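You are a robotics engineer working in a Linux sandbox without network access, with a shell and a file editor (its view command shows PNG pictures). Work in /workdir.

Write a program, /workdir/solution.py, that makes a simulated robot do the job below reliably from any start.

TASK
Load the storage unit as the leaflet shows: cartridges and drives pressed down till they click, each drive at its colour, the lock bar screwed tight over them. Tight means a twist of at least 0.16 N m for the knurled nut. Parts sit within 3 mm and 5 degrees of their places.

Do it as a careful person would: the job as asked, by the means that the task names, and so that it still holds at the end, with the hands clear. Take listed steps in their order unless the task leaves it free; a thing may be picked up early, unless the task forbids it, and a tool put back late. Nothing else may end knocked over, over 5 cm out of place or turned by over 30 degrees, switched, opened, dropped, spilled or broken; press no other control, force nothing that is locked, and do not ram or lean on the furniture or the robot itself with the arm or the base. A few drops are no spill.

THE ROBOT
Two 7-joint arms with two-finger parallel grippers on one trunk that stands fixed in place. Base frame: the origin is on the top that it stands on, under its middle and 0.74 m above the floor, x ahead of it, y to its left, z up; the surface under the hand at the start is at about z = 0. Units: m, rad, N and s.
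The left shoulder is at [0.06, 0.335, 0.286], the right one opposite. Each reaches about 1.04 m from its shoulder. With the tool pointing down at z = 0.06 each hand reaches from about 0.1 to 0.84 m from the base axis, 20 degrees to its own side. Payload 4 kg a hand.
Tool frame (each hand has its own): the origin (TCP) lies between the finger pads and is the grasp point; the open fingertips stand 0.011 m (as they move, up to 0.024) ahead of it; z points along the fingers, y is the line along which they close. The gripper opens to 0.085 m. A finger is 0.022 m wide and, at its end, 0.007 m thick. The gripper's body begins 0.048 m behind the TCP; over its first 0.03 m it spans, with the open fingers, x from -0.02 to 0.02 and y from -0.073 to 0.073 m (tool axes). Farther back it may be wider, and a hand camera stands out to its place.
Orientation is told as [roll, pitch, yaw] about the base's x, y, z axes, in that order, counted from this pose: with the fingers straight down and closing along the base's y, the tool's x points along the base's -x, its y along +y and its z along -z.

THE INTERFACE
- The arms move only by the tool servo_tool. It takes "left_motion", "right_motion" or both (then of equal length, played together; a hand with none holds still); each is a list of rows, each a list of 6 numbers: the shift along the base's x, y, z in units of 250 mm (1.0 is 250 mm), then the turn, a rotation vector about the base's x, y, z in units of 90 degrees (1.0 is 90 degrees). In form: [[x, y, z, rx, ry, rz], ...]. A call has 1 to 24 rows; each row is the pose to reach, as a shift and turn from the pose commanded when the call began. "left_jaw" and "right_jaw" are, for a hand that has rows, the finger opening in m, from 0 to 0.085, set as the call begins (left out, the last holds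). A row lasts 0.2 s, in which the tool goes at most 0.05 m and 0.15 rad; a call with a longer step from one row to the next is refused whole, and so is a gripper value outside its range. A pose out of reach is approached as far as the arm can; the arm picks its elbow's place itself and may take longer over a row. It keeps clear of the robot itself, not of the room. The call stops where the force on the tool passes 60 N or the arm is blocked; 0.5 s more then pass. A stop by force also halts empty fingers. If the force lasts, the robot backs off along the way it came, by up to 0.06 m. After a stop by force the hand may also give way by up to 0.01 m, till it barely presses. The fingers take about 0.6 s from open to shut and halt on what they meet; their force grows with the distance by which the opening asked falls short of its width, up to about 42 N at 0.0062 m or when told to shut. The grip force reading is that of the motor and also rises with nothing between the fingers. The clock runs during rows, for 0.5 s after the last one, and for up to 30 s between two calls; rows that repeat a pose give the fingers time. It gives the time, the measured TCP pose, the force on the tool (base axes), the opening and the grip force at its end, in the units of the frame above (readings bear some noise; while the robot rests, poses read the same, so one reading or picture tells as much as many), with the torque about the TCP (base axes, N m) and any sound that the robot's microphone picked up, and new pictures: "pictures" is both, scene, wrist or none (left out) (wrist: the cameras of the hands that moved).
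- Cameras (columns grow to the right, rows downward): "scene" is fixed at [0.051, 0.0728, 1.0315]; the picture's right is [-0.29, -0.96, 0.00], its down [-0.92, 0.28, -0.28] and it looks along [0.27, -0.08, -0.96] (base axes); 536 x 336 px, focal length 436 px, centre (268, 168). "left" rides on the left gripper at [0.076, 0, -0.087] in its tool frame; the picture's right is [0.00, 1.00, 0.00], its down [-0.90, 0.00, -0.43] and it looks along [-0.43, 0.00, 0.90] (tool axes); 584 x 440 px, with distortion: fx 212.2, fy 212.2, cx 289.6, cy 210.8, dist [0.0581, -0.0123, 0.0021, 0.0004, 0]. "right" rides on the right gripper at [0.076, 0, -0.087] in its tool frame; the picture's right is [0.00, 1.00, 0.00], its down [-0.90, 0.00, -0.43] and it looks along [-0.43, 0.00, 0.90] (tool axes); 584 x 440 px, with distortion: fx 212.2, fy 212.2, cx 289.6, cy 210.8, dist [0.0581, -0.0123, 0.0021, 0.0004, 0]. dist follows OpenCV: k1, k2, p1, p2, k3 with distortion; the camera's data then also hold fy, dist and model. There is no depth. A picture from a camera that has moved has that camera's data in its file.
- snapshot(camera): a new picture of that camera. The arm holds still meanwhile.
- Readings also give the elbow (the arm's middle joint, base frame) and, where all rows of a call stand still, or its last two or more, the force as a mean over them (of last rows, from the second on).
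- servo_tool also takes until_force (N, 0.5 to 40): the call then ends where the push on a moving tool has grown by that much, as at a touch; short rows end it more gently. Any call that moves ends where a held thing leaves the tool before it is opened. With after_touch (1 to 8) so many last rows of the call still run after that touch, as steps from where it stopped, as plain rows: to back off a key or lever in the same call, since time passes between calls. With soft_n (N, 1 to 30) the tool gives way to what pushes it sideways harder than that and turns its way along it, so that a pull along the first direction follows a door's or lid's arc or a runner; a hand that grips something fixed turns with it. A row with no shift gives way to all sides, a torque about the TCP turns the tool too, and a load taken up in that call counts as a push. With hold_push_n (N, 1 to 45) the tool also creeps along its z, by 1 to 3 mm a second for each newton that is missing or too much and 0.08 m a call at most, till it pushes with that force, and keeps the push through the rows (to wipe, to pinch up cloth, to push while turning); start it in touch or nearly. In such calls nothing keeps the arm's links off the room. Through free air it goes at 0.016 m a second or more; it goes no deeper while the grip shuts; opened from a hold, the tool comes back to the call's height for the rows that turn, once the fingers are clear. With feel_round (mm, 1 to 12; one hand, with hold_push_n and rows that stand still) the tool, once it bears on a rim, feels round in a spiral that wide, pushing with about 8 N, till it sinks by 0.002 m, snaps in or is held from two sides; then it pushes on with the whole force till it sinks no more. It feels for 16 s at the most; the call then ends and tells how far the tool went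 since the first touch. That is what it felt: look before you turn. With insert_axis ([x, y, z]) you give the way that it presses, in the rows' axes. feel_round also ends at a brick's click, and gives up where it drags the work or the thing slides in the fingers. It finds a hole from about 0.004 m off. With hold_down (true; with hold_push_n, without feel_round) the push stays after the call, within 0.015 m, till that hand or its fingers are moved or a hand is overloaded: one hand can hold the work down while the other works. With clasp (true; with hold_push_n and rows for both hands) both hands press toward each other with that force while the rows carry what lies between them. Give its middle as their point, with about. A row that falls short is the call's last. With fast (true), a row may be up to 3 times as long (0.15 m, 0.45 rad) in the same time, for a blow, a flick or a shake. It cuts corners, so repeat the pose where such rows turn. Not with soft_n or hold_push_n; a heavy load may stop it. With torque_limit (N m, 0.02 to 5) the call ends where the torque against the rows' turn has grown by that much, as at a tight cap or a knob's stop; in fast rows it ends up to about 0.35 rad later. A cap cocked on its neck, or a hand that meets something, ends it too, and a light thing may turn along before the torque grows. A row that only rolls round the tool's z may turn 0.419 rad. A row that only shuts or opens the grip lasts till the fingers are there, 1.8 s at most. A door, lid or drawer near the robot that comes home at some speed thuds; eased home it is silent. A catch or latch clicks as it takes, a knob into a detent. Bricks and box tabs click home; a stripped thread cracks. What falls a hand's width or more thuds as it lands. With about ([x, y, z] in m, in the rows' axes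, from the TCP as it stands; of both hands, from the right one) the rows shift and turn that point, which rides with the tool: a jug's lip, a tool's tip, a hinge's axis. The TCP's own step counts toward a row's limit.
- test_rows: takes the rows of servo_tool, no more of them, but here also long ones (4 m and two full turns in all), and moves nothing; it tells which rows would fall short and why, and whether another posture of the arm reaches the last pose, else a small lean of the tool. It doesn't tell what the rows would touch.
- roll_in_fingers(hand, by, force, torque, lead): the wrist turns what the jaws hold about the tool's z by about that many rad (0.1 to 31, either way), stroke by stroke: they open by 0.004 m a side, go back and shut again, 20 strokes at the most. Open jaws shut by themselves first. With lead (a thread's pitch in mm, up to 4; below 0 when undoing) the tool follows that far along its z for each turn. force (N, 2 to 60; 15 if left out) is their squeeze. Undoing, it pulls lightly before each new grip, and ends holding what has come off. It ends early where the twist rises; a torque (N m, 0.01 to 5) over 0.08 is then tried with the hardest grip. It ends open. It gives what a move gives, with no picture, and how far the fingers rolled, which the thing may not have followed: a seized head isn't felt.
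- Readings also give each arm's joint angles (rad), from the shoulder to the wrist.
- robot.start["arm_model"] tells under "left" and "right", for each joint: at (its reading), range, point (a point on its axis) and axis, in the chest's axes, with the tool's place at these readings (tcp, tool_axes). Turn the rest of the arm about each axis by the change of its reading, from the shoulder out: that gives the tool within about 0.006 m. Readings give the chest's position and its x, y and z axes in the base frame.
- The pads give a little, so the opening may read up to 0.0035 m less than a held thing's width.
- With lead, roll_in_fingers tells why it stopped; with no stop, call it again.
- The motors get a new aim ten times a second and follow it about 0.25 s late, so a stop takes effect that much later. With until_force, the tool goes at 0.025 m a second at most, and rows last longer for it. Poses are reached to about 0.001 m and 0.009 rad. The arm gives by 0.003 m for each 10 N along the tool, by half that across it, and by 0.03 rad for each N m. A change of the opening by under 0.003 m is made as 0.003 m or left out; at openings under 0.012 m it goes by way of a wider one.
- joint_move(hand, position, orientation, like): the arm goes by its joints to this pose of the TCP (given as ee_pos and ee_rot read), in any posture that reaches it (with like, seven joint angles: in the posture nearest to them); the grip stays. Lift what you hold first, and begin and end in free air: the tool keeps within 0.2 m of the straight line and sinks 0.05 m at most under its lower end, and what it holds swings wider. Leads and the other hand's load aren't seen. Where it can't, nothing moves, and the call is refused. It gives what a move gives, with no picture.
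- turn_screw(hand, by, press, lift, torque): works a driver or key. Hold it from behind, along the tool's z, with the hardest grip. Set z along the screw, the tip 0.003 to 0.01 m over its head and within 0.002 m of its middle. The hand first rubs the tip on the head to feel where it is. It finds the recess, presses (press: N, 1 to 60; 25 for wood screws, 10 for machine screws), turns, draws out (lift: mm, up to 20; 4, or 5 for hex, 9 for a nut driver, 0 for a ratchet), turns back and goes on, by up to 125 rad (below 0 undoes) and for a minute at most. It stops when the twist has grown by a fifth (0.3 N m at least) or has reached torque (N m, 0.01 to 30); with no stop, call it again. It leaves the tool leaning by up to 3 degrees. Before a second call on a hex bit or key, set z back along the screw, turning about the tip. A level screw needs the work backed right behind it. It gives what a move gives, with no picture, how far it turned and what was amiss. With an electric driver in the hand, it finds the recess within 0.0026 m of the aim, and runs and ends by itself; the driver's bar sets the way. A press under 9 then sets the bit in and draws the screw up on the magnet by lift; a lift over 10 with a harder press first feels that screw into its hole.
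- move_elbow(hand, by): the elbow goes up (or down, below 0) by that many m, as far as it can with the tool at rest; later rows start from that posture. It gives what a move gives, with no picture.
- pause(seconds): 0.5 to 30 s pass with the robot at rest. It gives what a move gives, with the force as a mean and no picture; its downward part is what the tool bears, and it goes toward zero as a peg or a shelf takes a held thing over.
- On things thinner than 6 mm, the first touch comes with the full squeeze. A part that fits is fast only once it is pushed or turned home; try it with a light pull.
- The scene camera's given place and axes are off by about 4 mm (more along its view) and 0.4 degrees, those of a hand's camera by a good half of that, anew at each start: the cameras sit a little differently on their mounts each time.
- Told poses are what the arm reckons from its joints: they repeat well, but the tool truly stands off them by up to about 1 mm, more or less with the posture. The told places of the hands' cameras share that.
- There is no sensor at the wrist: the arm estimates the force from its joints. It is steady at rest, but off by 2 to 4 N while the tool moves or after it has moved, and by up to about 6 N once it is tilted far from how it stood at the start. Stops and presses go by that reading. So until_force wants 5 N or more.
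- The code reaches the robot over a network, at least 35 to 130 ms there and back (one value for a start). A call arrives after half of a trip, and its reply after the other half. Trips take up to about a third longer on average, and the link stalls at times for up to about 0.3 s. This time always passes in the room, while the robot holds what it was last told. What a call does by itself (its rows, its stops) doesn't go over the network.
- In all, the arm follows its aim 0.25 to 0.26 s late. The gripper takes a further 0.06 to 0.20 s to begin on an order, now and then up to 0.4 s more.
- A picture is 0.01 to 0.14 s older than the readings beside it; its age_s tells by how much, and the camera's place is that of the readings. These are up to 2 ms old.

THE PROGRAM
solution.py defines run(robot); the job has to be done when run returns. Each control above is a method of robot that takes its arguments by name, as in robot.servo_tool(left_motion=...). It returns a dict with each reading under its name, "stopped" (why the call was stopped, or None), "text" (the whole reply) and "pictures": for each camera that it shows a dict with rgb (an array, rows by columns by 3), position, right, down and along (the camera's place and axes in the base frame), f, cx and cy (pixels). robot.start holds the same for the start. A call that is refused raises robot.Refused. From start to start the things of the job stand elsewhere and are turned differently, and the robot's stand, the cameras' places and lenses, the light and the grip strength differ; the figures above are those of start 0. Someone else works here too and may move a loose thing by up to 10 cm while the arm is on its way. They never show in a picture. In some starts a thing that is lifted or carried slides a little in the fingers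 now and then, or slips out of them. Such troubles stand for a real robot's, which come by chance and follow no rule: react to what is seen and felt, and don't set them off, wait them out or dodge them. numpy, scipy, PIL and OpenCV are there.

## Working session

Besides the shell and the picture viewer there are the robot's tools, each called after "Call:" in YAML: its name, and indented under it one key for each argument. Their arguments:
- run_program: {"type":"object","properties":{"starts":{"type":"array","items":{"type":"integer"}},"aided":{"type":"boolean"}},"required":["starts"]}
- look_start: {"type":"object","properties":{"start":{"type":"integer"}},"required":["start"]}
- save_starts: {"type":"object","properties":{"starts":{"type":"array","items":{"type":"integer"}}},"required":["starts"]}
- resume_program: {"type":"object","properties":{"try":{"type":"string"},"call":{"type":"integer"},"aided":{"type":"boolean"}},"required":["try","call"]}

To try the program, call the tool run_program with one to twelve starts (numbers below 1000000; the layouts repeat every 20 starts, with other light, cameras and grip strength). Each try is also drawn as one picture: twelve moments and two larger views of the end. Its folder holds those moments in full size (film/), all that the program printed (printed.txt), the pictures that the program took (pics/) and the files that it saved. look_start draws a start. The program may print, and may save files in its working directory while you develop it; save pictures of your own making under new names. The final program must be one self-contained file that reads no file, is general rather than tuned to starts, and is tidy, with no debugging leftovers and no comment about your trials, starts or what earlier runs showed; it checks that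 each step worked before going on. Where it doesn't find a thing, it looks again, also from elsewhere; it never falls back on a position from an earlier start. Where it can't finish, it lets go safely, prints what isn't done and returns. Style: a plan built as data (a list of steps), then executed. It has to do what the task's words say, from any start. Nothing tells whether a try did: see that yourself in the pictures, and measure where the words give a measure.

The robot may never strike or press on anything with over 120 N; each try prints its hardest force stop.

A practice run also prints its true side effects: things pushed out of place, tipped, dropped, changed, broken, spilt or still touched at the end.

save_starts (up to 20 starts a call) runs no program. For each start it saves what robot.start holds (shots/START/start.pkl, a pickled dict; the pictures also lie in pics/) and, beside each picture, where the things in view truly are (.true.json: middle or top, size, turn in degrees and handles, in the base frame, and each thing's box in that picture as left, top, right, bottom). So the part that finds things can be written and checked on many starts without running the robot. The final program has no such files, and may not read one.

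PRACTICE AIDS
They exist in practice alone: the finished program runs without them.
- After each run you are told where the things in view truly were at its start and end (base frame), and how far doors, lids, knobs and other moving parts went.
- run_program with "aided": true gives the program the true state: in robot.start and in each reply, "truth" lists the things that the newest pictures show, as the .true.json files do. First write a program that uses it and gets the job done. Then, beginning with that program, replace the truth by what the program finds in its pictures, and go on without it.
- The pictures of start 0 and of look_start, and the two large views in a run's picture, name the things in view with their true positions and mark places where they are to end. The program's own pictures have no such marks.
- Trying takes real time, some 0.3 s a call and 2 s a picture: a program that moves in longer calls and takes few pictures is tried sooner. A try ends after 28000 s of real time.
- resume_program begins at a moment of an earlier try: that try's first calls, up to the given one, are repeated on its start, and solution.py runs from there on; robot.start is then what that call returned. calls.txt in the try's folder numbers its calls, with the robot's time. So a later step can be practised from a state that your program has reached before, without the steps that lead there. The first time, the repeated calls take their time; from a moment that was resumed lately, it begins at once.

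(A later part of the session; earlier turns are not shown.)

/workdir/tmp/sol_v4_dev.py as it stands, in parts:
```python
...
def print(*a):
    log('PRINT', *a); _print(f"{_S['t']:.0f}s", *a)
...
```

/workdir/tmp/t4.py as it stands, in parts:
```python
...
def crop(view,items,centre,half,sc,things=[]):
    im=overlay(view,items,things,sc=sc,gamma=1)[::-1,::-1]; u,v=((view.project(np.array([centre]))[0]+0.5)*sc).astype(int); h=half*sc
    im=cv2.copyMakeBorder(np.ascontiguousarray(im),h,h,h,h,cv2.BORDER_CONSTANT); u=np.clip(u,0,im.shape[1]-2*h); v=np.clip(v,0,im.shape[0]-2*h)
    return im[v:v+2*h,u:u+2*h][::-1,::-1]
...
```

Call:
run_program:
  starts: [176,177,178,179,180,181,182,183,184,185,186,187]

```text
start 176: the program ran to its end; ended at 1161 s after 502 calls; force stops 0; side effects: none; picture: runs/021_start176/film.png
truly, at the start (base frame, m): lock bar middle [0.23, -0.3, 0.02], turned -90.0 degrees; green drive caddy middle [0.305, 0.136, 0.064], turned -90.0 degrees; red drive caddy middle [0.305, 0.24, 0.064], turned -90.0 degrees; blue drive caddy middle [0.305, 0.084, 0.064], turned -90.0 degrees; yellow drive caddy middle [0.305, 0.188, 0.064], turned -90.0 degrees; fan cartridge middle [0.404, -0.197, 0.02], turned 53.0 degrees; power cartridge middle [0.34, -0.35, 0.058], turned -90.0 degrees; knurled nut middle [0.183, -0.007, 0.013], turned -97.0 degrees; knurled nut middle [0.154, 0.095, 0.013], turned -175.0 degrees; storage unit leaflet middle [0.582, -0.116, 0.133], turned -89.0 degrees; storage case middle [0.305, -0.08, 0.078], turned -90.0 degrees; beige job board middle [0.305, -0.08, 0.008], turned -90.0 degrees
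truly, at the end (base frame, m): lock bar middle [0.305, -0.079, 0.138], turned -90.0 degrees; green drive caddy middle [0.305, -0.044, 0.074], turned -90.0 degrees; red drive caddy middle [0.305, -0.068, 0.074], turned -90.0 degrees; blue drive caddy middle [0.305, -0.092, 0.074], turned -90.0 degrees; yellow drive caddy middle [0.305, -0.116, 0.074], turned -90.0 degrees; fan cartridge middle [0.305, 0.012, 0.068], turned 90.0 degrees; power cartridge middle [0.305, -0.172, 0.068], turned -90.0 degrees; knurled nut middle [0.305, -0.02, 0.15], turned -131.0 degrees; knurled nut middle [0.305, -0.14, 0.15], turned 156.0 degrees; storage unit leaflet middle [0.582, -0.116, 0.133], turned -89.0 degrees
Done: every part is in its place and the nuts are tight.

start 177: the program ran to its end; ended at 1139 s after 509 calls; force stops 0; side effects: none; picture: runs/021_start177/film.png
truly, at the start (base frame, m): lock bar middle [0.28, -0.3, 0.02], turned -90.0 degrees; green drive caddy middle [0.355, 0.136, 0.064], turned -90.0 degrees; red drive caddy middle [0.355, 0.24, 0.064], turned -90.0 degrees; blue drive caddy middle [0.355, 0.084, 0.064], turned -90.0 degrees; yellow drive caddy middle [0.355, 0.188, 0.064], turned -90.0 degrees; fan cartridge middle [0.39, -0.26, 0.058], turned -90.0 degrees; power cartridge middle [0.366, -0.406, 0.022], turned 175.0 degrees; knurled nut middle [0.268, -0.137, 0.013], turned -49.0 degrees; knurled nut middle [0.267, -0.064, 0.013], turned -119.0 degrees; storage case middle [0.355, -0.08, 0.078], turned -90.0 degrees; storage unit leaflet middle [0.632, -0.096, 0.133], turned -90.0 degrees; beige job board middle [0.355, -0.08, 0.008], turned -90.0 degrees
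truly, at the end (base frame, m): lock bar middle [0.354, -0.079, 0.138], turned -90.0 degrees; green drive caddy middle [0.355, -0.044, 0.074], turned -90.0 degrees; red drive caddy middle [0.355, -0.068, 0.074], turned -90.0 degrees; blue drive caddy middle [0.355, -0.092, 0.074], turned -90.0 degrees; yellow drive caddy middle [0.355, -0.116, 0.074], turned -90.0 degrees; fan cartridge middle [0.355, 0.012, 0.068], turned -90.0 degrees; power cartridge middle [0.355, -0.172, 0.068], turned 90.0 degrees; knurled nut middle [0.355, -0.02, 0.15], turned -148.0 degrees; knurled nut middle [0.355, -0.14, 0.15], turned 123.0 degrees; storage case middle [0.355, -0.08, 0.078], turned -90.0 degrees
Done: every part is in its place and the nuts are tight.

start 178: the program ran to its end; ended at 1402 s after 654 calls; force stops 0; side effects: none; picture: runs/021_start178/film.png
truly, at the start (base frame, m): lock bar middle [0.28, -0.2, 0.02], turned -90.0 degrees; green drive caddy middle [0.355, 0.236, 0.064], turned -90.0 degrees; red drive caddy middle [0.355, 0.34, 0.064], turned -90.0 degrees; blue drive caddy middle [0.355, 0.184, 0.064], turned -90.0 degrees; yellow drive caddy middle [0.355, 0.288, 0.064], turned -90.0 degrees; fan cartridge middle [0.463, -0.135, 0.019], turned 80.0 degrees; power cartridge middle [0.465, -0.225, 0.022], turned 105.0 degrees; knurled nut middle [0.291, 0.237, 0.013], turned 77.0 degrees; knurled nut middle [0.219, 0.139, 0.013], turned 57.0 degrees; storage case middle [0.355, 0.02, 0.078], turned -90.0 degrees; storage unit leaflet middle [0.63, 0.02, 0.133], turned -90.0 degrees; beige job board middle [0.355, 0.02, 0.008], turned -90.0 degrees
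truly, at the end (base frame, m): lock bar middle [0.355, 0.021, 0.138], turned -91.0 degrees; green drive caddy middle [0.355, 0.056, 0.074], turned -90.0 degrees; red drive caddy middle [0.355, 0.032, 0.074], turned -90.0 degrees; blue drive caddy middle [0.355, 0.008, 0.074], turned -90.0 degrees; yellow drive caddy middle [0.355, -0.016, 0.074], turned -90.0 degrees; fan cartridge middle [0.355, 0.112, 0.068], turned -90.0 degrees; power cartridge middle [0.355, -0.072, 0.068], turned -90.0 degrees; knurled nut middle [0.355, -0.04, 0.15], turned 125.0 degrees; knurled nut middle [0.355, 0.08, 0.15], turned 25.0 degrees
power: it slipped out of the fingers
power: it slipped out of the fingers
blue: it slipped out of the fingers
Done: every part is in its place and the nuts are tight.

start 179: the program ran to its end; ended at 1262 s after 566 calls; force stops 0; side effects: none; picture: runs/021_start179/film.png
truly, at the start (base frame, m): lock bar middle [0.28, -0.25, 0.02], turned -90.0 degrees; green drive caddy middle [0.355, 0.186, 0.064], turned -90.0 degrees; red drive caddy middle [0.355, 0.29, 0.064], turned -90.0 degrees; blue drive caddy middle [0.355, 0.134, 0.064], turned -90.0 degrees; yellow drive caddy middle [0.355, 0.238, 0.064], turned -90.0 degrees; fan cartridge middle [0.464, -0.192, 0.019], turned -56.0 degrees; power cartridge middle [0.458, -0.329, 0.022], turned -78.0 degrees; knurled nut middle [0.232, -0.023, 0.013], turned 178.0 degrees; knurled nut middle [0.226, 0.104, 0.013], turned 171.0 degrees; storage unit leaflet middle [0.63, -0.03, 0.133], turned -90.0 degrees; storage case middle [0.355, -0.03, 0.078], turned -90.0 degrees; beige job board middle [0.355, -0.03, 0.008], turned -90.0 degrees
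truly, at the end (base frame, m): lock bar middle [0.355, -0.029, 0.138], turned -90.0 degrees; green drive caddy middle [0.355, 0.006, 0.074], turned -90.0 degrees; red drive caddy middle [0.355, -0.018, 0.074], turned -90.0 degrees; blue drive caddy middle [0.355, -0.042, 0.074], turned -90.0 degrees; yellow drive caddy middle [0.355, -0.066, 0.074], turned -90.0 degrees; fan cartridge middle [0.355, 0.062, 0.068], turned 90.0 degrees; power cartridge middle [0.355, -0.122, 0.068], turned 90.0 degrees; knurled nut middle [0.355, 0.03, 0.15], turned -152.0 degrees; knurled nut middle [0.355, -0.09, 0.15], turned 115.0 degrees
nut 1: the fingers didn't close on it
Done: every part is in its place and the nuts are tight.

start 180: the program ran to its end; ended at 1270 s after 562 calls; force stops 0; side effects: none; picture: runs/021_start180/film.png
truly, at the start (base frame, m): lock bar middle [0.28, -0.25, 0.02], turned -90.0 degrees; green drive caddy middle [0.355, 0.186, 0.064], turned -90.0 degrees; red drive caddy middle [0.355, 0.29, 0.064], turned -90.0 degrees; blue drive caddy middle [0.355, 0.134, 0.064], turned -90.0 degrees; yellow drive caddy middle [0.355, 0.238, 0.064], turned -90.0 degrees; fan cartridge middle [0.45, -0.128, 0.019], turned -77.0 degrees; power cartridge middle [0.458, -0.287, 0.022], turned -54.0 degrees; knurled nut middle [0.214, 0.111, 0.013], turned -146.0 degrees; knurled nut middle [0.156, 0.144, 0.007], turned 46.0 degrees; storage case middle [0.355, -0.03, 0.078], turned -90.0 degrees; storage unit leaflet middle [0.63, -0.03, 0.133], turned -90.0 degrees; beige job board middle [0.355, -0.03, 0.008], turned -90.0 degrees
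truly, at the end (base frame, m): lock bar middle [0.355, -0.029, 0.138], turned -90.0 degrees; green drive caddy middle [0.355, 0.006, 0.074], turned -90.0 degrees; red drive caddy middle [0.355, -0.018, 0.074], turned -90.0 degrees; blue drive caddy middle [0.355, -0.042, 0.074], turned -90.0 degrees; yellow drive caddy middle [0.355, -0.066, 0.074], turned -90.0 degrees; fan cartridge middle [0.355, 0.062, 0.068], turned 90.0 degrees; power cartridge middle [0.355, -0.122, 0.068], turned 90.0 degrees; knurled nut middle [0.355, 0.03, 0.15], turned -147.0 degrees; knurled nut middle [0.355, -0.09, 0.15], turned 19.0 degrees
fan: it slipped out of the fingers
Done: every part is in its place and the nuts are tight.

start 181: the program ran to its end; ended at 1186 s after 520 calls; force stops 0; side effects: none; picture: runs/021_start181/film.png
truly, at the start (base frame, m): lock bar middle [0.28, -0.25, 0.02], turned -90.0 degrees; green drive caddy middle [0.355, 0.186, 0.064], turned -90.0 degrees; red drive caddy middle [0.355, 0.29, 0.064], turned -90.0 degrees; blue drive caddy middle [0.355, 0.134, 0.064], turned -90.0 degrees; yellow drive caddy middle [0.355, 0.238, 0.064], turned -90.0 degrees; fan cartridge middle [0.452, -0.141, 0.019], turned -85.0 degrees; power cartridge middle [0.458, -0.324, 0.022], turned -81.0 degrees; knurled nut middle [0.269, 0.276, 0.013], turned -107.0 degrees; knurled nut middle [0.227, 0.083, 0.013], turned -36.0 degrees; storage case middle [0.355, -0.03, 0.078], turned -90.0 degrees; storage unit leaflet middle [0.63, -0.03, 0.133], turned -90.0 degrees; beige job board middle [0.355, -0.03, 0.008], turned -90.0 degrees
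truly, at the end (base frame, m): lock bar middle [0.355, -0.03, 0.138], turned -90.0 degrees; green drive caddy middle [0.355, 0.006, 0.074], turned -90.0 degrees; red drive caddy middle [0.355, -0.018, 0.074], turned -90.0 degrees; blue drive caddy middle [0.355, -0.042, 0.074], turned -90.0 degrees; yellow drive caddy middle [0.355, -0.066, 0.074], turned -90.0 degrees; fan cartridge middle [0.355, 0.062, 0.068], turned 90.0 degrees; power cartridge middle [0.355, -0.122, 0.068], turned 90.0 degrees; knurled nut middle [0.355, -0.09, 0.15], turned -88.0 degrees; knurled nut middle [0.355, 0.03, 0.15], turned -55.0 degrees
Done: every part is in its place and the nuts are tight.

start 182: the program ran to its end; ended at 1206 s after 533 calls; force stops 0; side effects: none; picture: runs/021_start182/film.png
truly, at the start (base frame, m): lock bar middle [0.28, -0.25, 0.02], turned -90.0 degrees; green drive caddy middle [0.355, 0.186, 0.064], turned -90.0 degrees; red drive caddy middle [0.355, 0.29, 0.064], turned -90.0 degrees; blue drive caddy middle [0.355, 0.134, 0.064], turned -90.0 degrees; yellow drive caddy middle [0.355, 0.238, 0.064], turned -90.0 degrees; fan cartridge middle [0.466, -0.153, 0.019], turned 33.0 degrees; power cartridge middle [0.46, -0.308, 0.022], turned -79.0 degrees; knurled nut middle [0.233, -0.112, 0.013], turned -166.0 degrees; knurled nut middle [0.225, 0.03, 0.013], turned -109.0 degrees; storage unit leaflet middle [0.63, -0.03, 0.133], turned -90.0 degrees; storage case middle [0.355, -0.03, 0.078], turned -90.0 degrees; beige job board middle [0.355, -0.03, 0.008], turned -90.0 degrees
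truly, at the end (base frame, m): lock bar middle [0.355, -0.029, 0.138], turned -90.0 degrees; green drive caddy middle [0.355, 0.006, 0.074], turned -90.0 degrees; red drive caddy middle [0.355, -0.018, 0.074], turned -90.0 degrees; blue drive caddy middle [0.355, -0.042, 0.074], turned -90.0 degrees; yellow drive caddy middle [0.355, -0.066, 0.074], turned -90.0 degrees; fan cartridge middle [0.355, 0.062, 0.068], turned -90.0 degrees; power cartridge middle [0.355, -0.122, 0.068], turned 90.0 degrees; knurled nut middle [0.355, -0.09, 0.15], turned 173.0 degrees; knurled nut middle [0.355, 0.03, 0.15], turned -146.0 degrees
Done: every part is in its place and the nuts are tight.

start 183: the program ran to its end; ended at 1100 s after 474 calls; force stops 0; side effects: none; picture: runs/021_start183/film.png
truly, at the start (base frame, m): lock bar middle [0.28, -0.2, 0.02], turned -90.0 degrees; green drive caddy middle [0.355, 0.236, 0.064], turned -90.0 degrees; red drive caddy middle [0.355, 0.34, 0.064], turned -90.0 degrees; blue drive caddy middle [0.355, 0.184, 0.064], turned -90.0 degrees; yellow drive caddy middle [0.355, 0.288, 0.064], turned -90.0 degrees; fan cartridge middle [0.39, -0.16, 0.058], turned -90.0 degrees; power cartridge middle [0.334, -0.271, 0.058], turned 24.0 degrees; knurled nut middle [0.287, 0.169, 0.013], turned 155.0 degrees; knurled nut middle [0.284, 0.328, 0.013], turned -171.0 degrees; storage case middle [0.355, 0.02, 0.078], turned -90.0 degrees; beige job board middle [0.355, 0.02, 0.008], turned -90.0 degrees; storage unit leaflet middle [0.63, 0.02, 0.133], turned -90.0 degrees
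truly, at the end (base frame, m): lock bar middle [0.356, 0.02, 0.138], turned -90.0 degrees; green drive caddy middle [0.355, 0.056, 0.074], turned -90.0 degrees; red drive caddy middle [0.355, 0.032, 0.074], turned -90.0 degrees; blue drive caddy middle [0.355, 0.008, 0.074], turned -90.0 degrees; yellow drive caddy middle [0.355, -0.016, 0.074], turned -90.0 degrees; fan cartridge middle [0.355, 0.112, 0.068], turned -90.0 degrees; power cartridge middle [0.355, -0.072, 0.068], turned 90.0 degrees; knurled nut middle [0.355, 0.08, 0.15], turned 61.0 degrees; knurled nut middle [0.355, -0.04, 0.15], turned 161.0 degrees
Done: every part is in its place and the nuts are tight.

start 184: the program ran to its end; ended at 1377 s after 620 calls; force stops 0; side effects: none; picture: runs/021_start184/film.png
truly, at the start (base frame, m): lock bar middle [0.28, -0.25, 0.02], turned -90.0 degrees; green drive caddy middle [0.355, 0.186, 0.064], turned -90.0 degrees; red drive caddy middle [0.355, 0.29, 0.064], turned -90.0 degrees; blue drive caddy middle [0.355, 0.134, 0.064], turned -90.0 degrees; yellow drive caddy middle [0.355, 0.238, 0.064], turned -90.0 degrees; fan cartridge middle [0.452, -0.133, 0.019], turned 70.0 degrees; power cartridge middle [0.39, -0.3, 0.058], turned -90.0 degrees; knurled nut middle [0.115, -0.023, 0.007], turned -165.0 degrees; knurled nut middle [0.23, 0.242, 0.013], turned -23.0 degrees; storage case middle [0.355, -0.03, 0.078], turned -90.0 degrees; storage unit leaflet middle [0.631, -0.008, 0.133], turned -90.0 degrees; beige job board middle [0.355, -0.03, 0.008], turned -90.0 degrees
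truly, at the end (base frame, m): lock bar middle [0.355, -0.029, 0.138], turned -90.0 degrees; green drive caddy middle [0.355, 0.006, 0.074], turned -90.0 degrees; red drive caddy middle [0.355, -0.018, 0.074], turned -90.0 degrees; blue drive caddy middle [0.355, -0.042, 0.074], turned -90.0 degrees; yellow drive caddy middle [0.355, -0.066, 0.074], turned -90.0 degrees; fan cartridge middle [0.355, 0.062, 0.068], turned -90.0 degrees; power cartridge middle [0.355, -0.122, 0.068], turned -90.0 degrees; knurled nut middle [0.355, 0.03, 0.15], turned 79.0 degrees; knurled nut middle [0.355, -0.09, 0.15], turned 31.0 degrees
fan: it slipped out of the fingers
Done: every part is in its place and the nuts are tight.

start 185: the program ran to its end; ended at 1204 s after 513 calls; force stops 0; side effects: none; picture: runs/021_start185/film.png
truly, at the start (base frame, m): lock bar middle [0.23, -0.3, 0.02], turned -90.0 degrees; green drive caddy middle [0.305, 0.136, 0.064], turned -90.0 degrees; red drive caddy middle [0.305, 0.24, 0.064], turned -90.0 degrees; blue drive caddy middle [0.305, 0.084, 0.064], turned -90.0 degrees; yellow drive caddy middle [0.305, 0.188, 0.064], turned -90.0 degrees; fan cartridge middle [0.398, -0.183, 0.019], turned -78.0 degrees; power cartridge middle [0.411, -0.326, 0.022], turned 78.0 degrees; knurled nut middle [0.135, 0.093, 0.009], turned 116.0 degrees; knurled nut middle [0.182, -0.142, 0.013], turned 178.0 degrees; storage unit leaflet middle [0.58, -0.08, 0.133], turned -90.0 degrees; storage case middle [0.305, -0.08, 0.078], turned -90.0 degrees; beige job board middle [0.305, -0.08, 0.008], turned -90.0 degrees
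truly, at the end (base frame, m): lock bar middle [0.305, -0.079, 0.138], turned -90.0 degrees; green drive caddy middle [0.305, -0.044, 0.074], turned -90.0 degrees; red drive caddy middle [0.305, -0.068, 0.074], turned -90.0 degrees; blue drive caddy middle [0.305, -0.092, 0.074], turned -90.0 degrees; yellow drive caddy middle [0.305, -0.116, 0.074], turned -90.0 degrees; fan cartridge middle [0.305, 0.012, 0.068], turned 90.0 degrees; power cartridge middle [0.305, -0.172, 0.068], turned -90.0 degrees; knurled nut middle [0.305, -0.14, 0.15], turned 74.0 degrees; knurled nut middle [0.305, -0.02, 0.15], turned 143.0 degrees
Done: every part is in its place and the nuts are tight.

start 186: the program ran to its end; ended at 1226 s after 529 calls; force stops 0; side effects: none; picture: runs/021_start186/film.png
truly, at the start (base frame, m): lock bar middle [0.23, -0.35, 0.02], turned -90.0 degrees; green drive caddy middle [0.305, 0.086, 0.064], turned -90.0 degrees; red drive caddy middle [0.305, 0.19, 0.064], turned -90.0 degrees; blue drive caddy middle [0.305, 0.034, 0.064], turned -90.0 degrees; yellow drive caddy middle [0.305, 0.138, 0.064], turned -90.0 degrees; fan cartridge middle [0.407, -0.254, 0.019], turned 113.0 degrees; power cartridge middle [0.374, -0.456, 0.022], turned 13.0 degrees; knurled nut middle [0.233, 0.083, 0.013], turned -130.0 degrees; knurled nut middle [0.137, 0.078, 0.01], turned 125.0 degrees; storage unit leaflet middle [0.58, -0.13, 0.133], turned -90.0 degrees; storage case middle [0.305, -0.13, 0.078], turned -90.0 degrees; beige job board middle [0.305, -0.13, 0.008], turned -90.0 degrees
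truly, at the end (base frame, m): lock bar middle [0.305, -0.129, 0.138], turned -90.0 degrees; green drive caddy middle [0.305, -0.094, 0.074], turned -90.0 degrees; red drive caddy middle [0.305, -0.118, 0.074], turned -90.0 degrees; blue drive caddy middle [0.305, -0.142, 0.074], turned -90.0 degrees; yellow drive caddy middle [0.305, -0.166, 0.074], turned -90.0 degrees; fan cartridge middle [0.305, -0.038, 0.068], turned 90.0 degrees; power cartridge middle [0.305, -0.222, 0.068], turned -90.0 degrees; knurled nut middle [0.305, -0.07, 0.15], turned 112.0 degrees; knurled nut middle [0.305, -0.19, 0.15], turned 6.0 degrees; storage case middle [0.305, -0.13, 0.078], turned -90.0 degrees; storage unit leaflet middle [0.58, -0.13, 0.133], turned -90.0 degrees
Done: every part is in its place and the nuts are tight.

start 187: the program ran to its end; ended at 1331 s after 592 calls; force stops 0; side effects: none; picture: runs/021_start187/film.png
truly, at the start (base frame, m): lock bar middle [0.28, -0.25, 0.02], turned -90.0 degrees; green drive caddy middle [0.355, 0.186, 0.064], turned -90.0 degrees; red drive caddy middle [0.355, 0.29, 0.064], turned -90.0 degrees; blue drive caddy middle [0.355, 0.134, 0.064], turned -90.0 degrees; yellow drive caddy middle [0.355, 0.238, 0.064], turned -90.0 degrees; fan cartridge middle [0.453, -0.14, 0.019], turned 71.0 degrees; power cartridge middle [0.39, -0.3, 0.058], turned -90.0 degrees; knurled nut middle [0.226, 0.013, 0.013], turned -54.0 degrees; knurled nut middle [0.15, -0.055, 0.007], turned 36.0 degrees; storage case middle [0.355, -0.03, 0.078], turned -90.0 degrees; storage unit leaflet middle [0.63, -0.03, 0.133], turned -90.0 degrees; beige job board middle [0.355, -0.03, 0.008], turned -90.0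 degrees
truly, at the end (base frame, m): lock bar middle [0.355, -0.029, 0.138], turned -91.0 degrees; green drive caddy middle [0.355, 0.006, 0.074], turned -90.0 degrees; red drive caddy middle [0.355, -0.018, 0.074], turned -90.0 degrees; blue drive caddy middle [0.355, -0.042, 0.074], turned -90.0 degrees; yellow drive caddy middle [0.355, -0.066, 0.074], turned 90.0 degrees; fan cartridge middle [0.355, 0.062, 0.068], turned -90.0 degrees; power cartridge middle [0.355, -0.122, 0.068], turned -90.0 degrees; knurled nut middle [0.355, 0.03, 0.15], turned -87.0 degrees; knurled nut middle [0.355, -0.09, 0.15], turned -8.0 degrees
yellow: it slipped out of the fingers
Done: every part is in its place and the nuts are tight.
```

View /workdir/runs/021_start178/film.png

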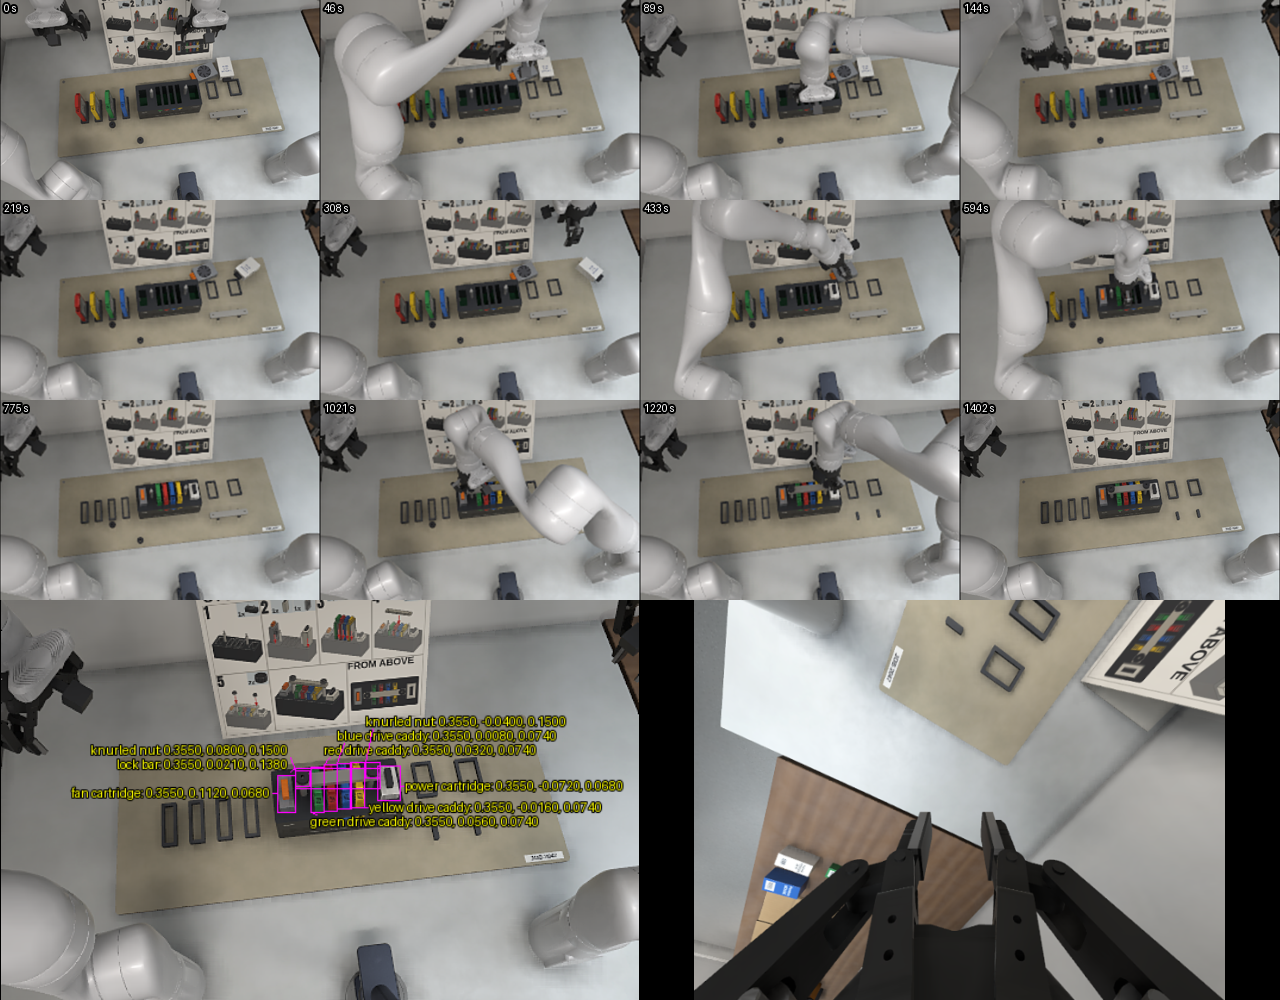

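```bash
cd /workdir; ls runs/021_start178 runs/021_start178/film; ls runs/021_start178/pics | wc -l; df -h /workdir | tail -1
```

```text
runs/021_start178:
calls.txt
film
film.png
pics
printed.txt
solution.py

runs/021_start178/film:
00_0s.png
01_46s.png
02_89s.png
03_144s.png
04_219s.png
05_308s.png
06_433s.png
07_594s.png
08_775s.png
09_1021s.png
10_1220s.png
11_1402s.png
196
/dev/vda        252G  9.8G   72G  13% /
```

```bash
cd /workdir; cat > dev/ends.py <<'E'
import sys,glob,numpy as np
from PIL import Image,ImageDraw
runs=sorted(glob.glob(sys.argv[1])); tiles=[]
for r in runs:
    f=sorted(glob.glob(r+'/film/*.png'))[-1]; im=Image.open(f).convert('RGB')
    w,h=im.size; im=im.crop((int(w*.18),int(h*.15),int(w*.88),int(h*.85))).resize((480,300),Image.LANCZOS)
    ImageDraw.Draw(im).text((4,4),r.split('/')[-1],fill=(255,255,0)); tiles.append(np.array(im))
while len(tiles)%3: tiles.append(tiles[0]*0)
Image.fromarray(np.vstack([np.hstack(tiles[i:i+3]) for i in range(0,len(tiles),3)])).save(sys.argv[2]); print(Image.open(f).size)
E
python3 dev/ends.py 'runs/021_*' tmp/ends021.png
```

```text
(640, 400)
```

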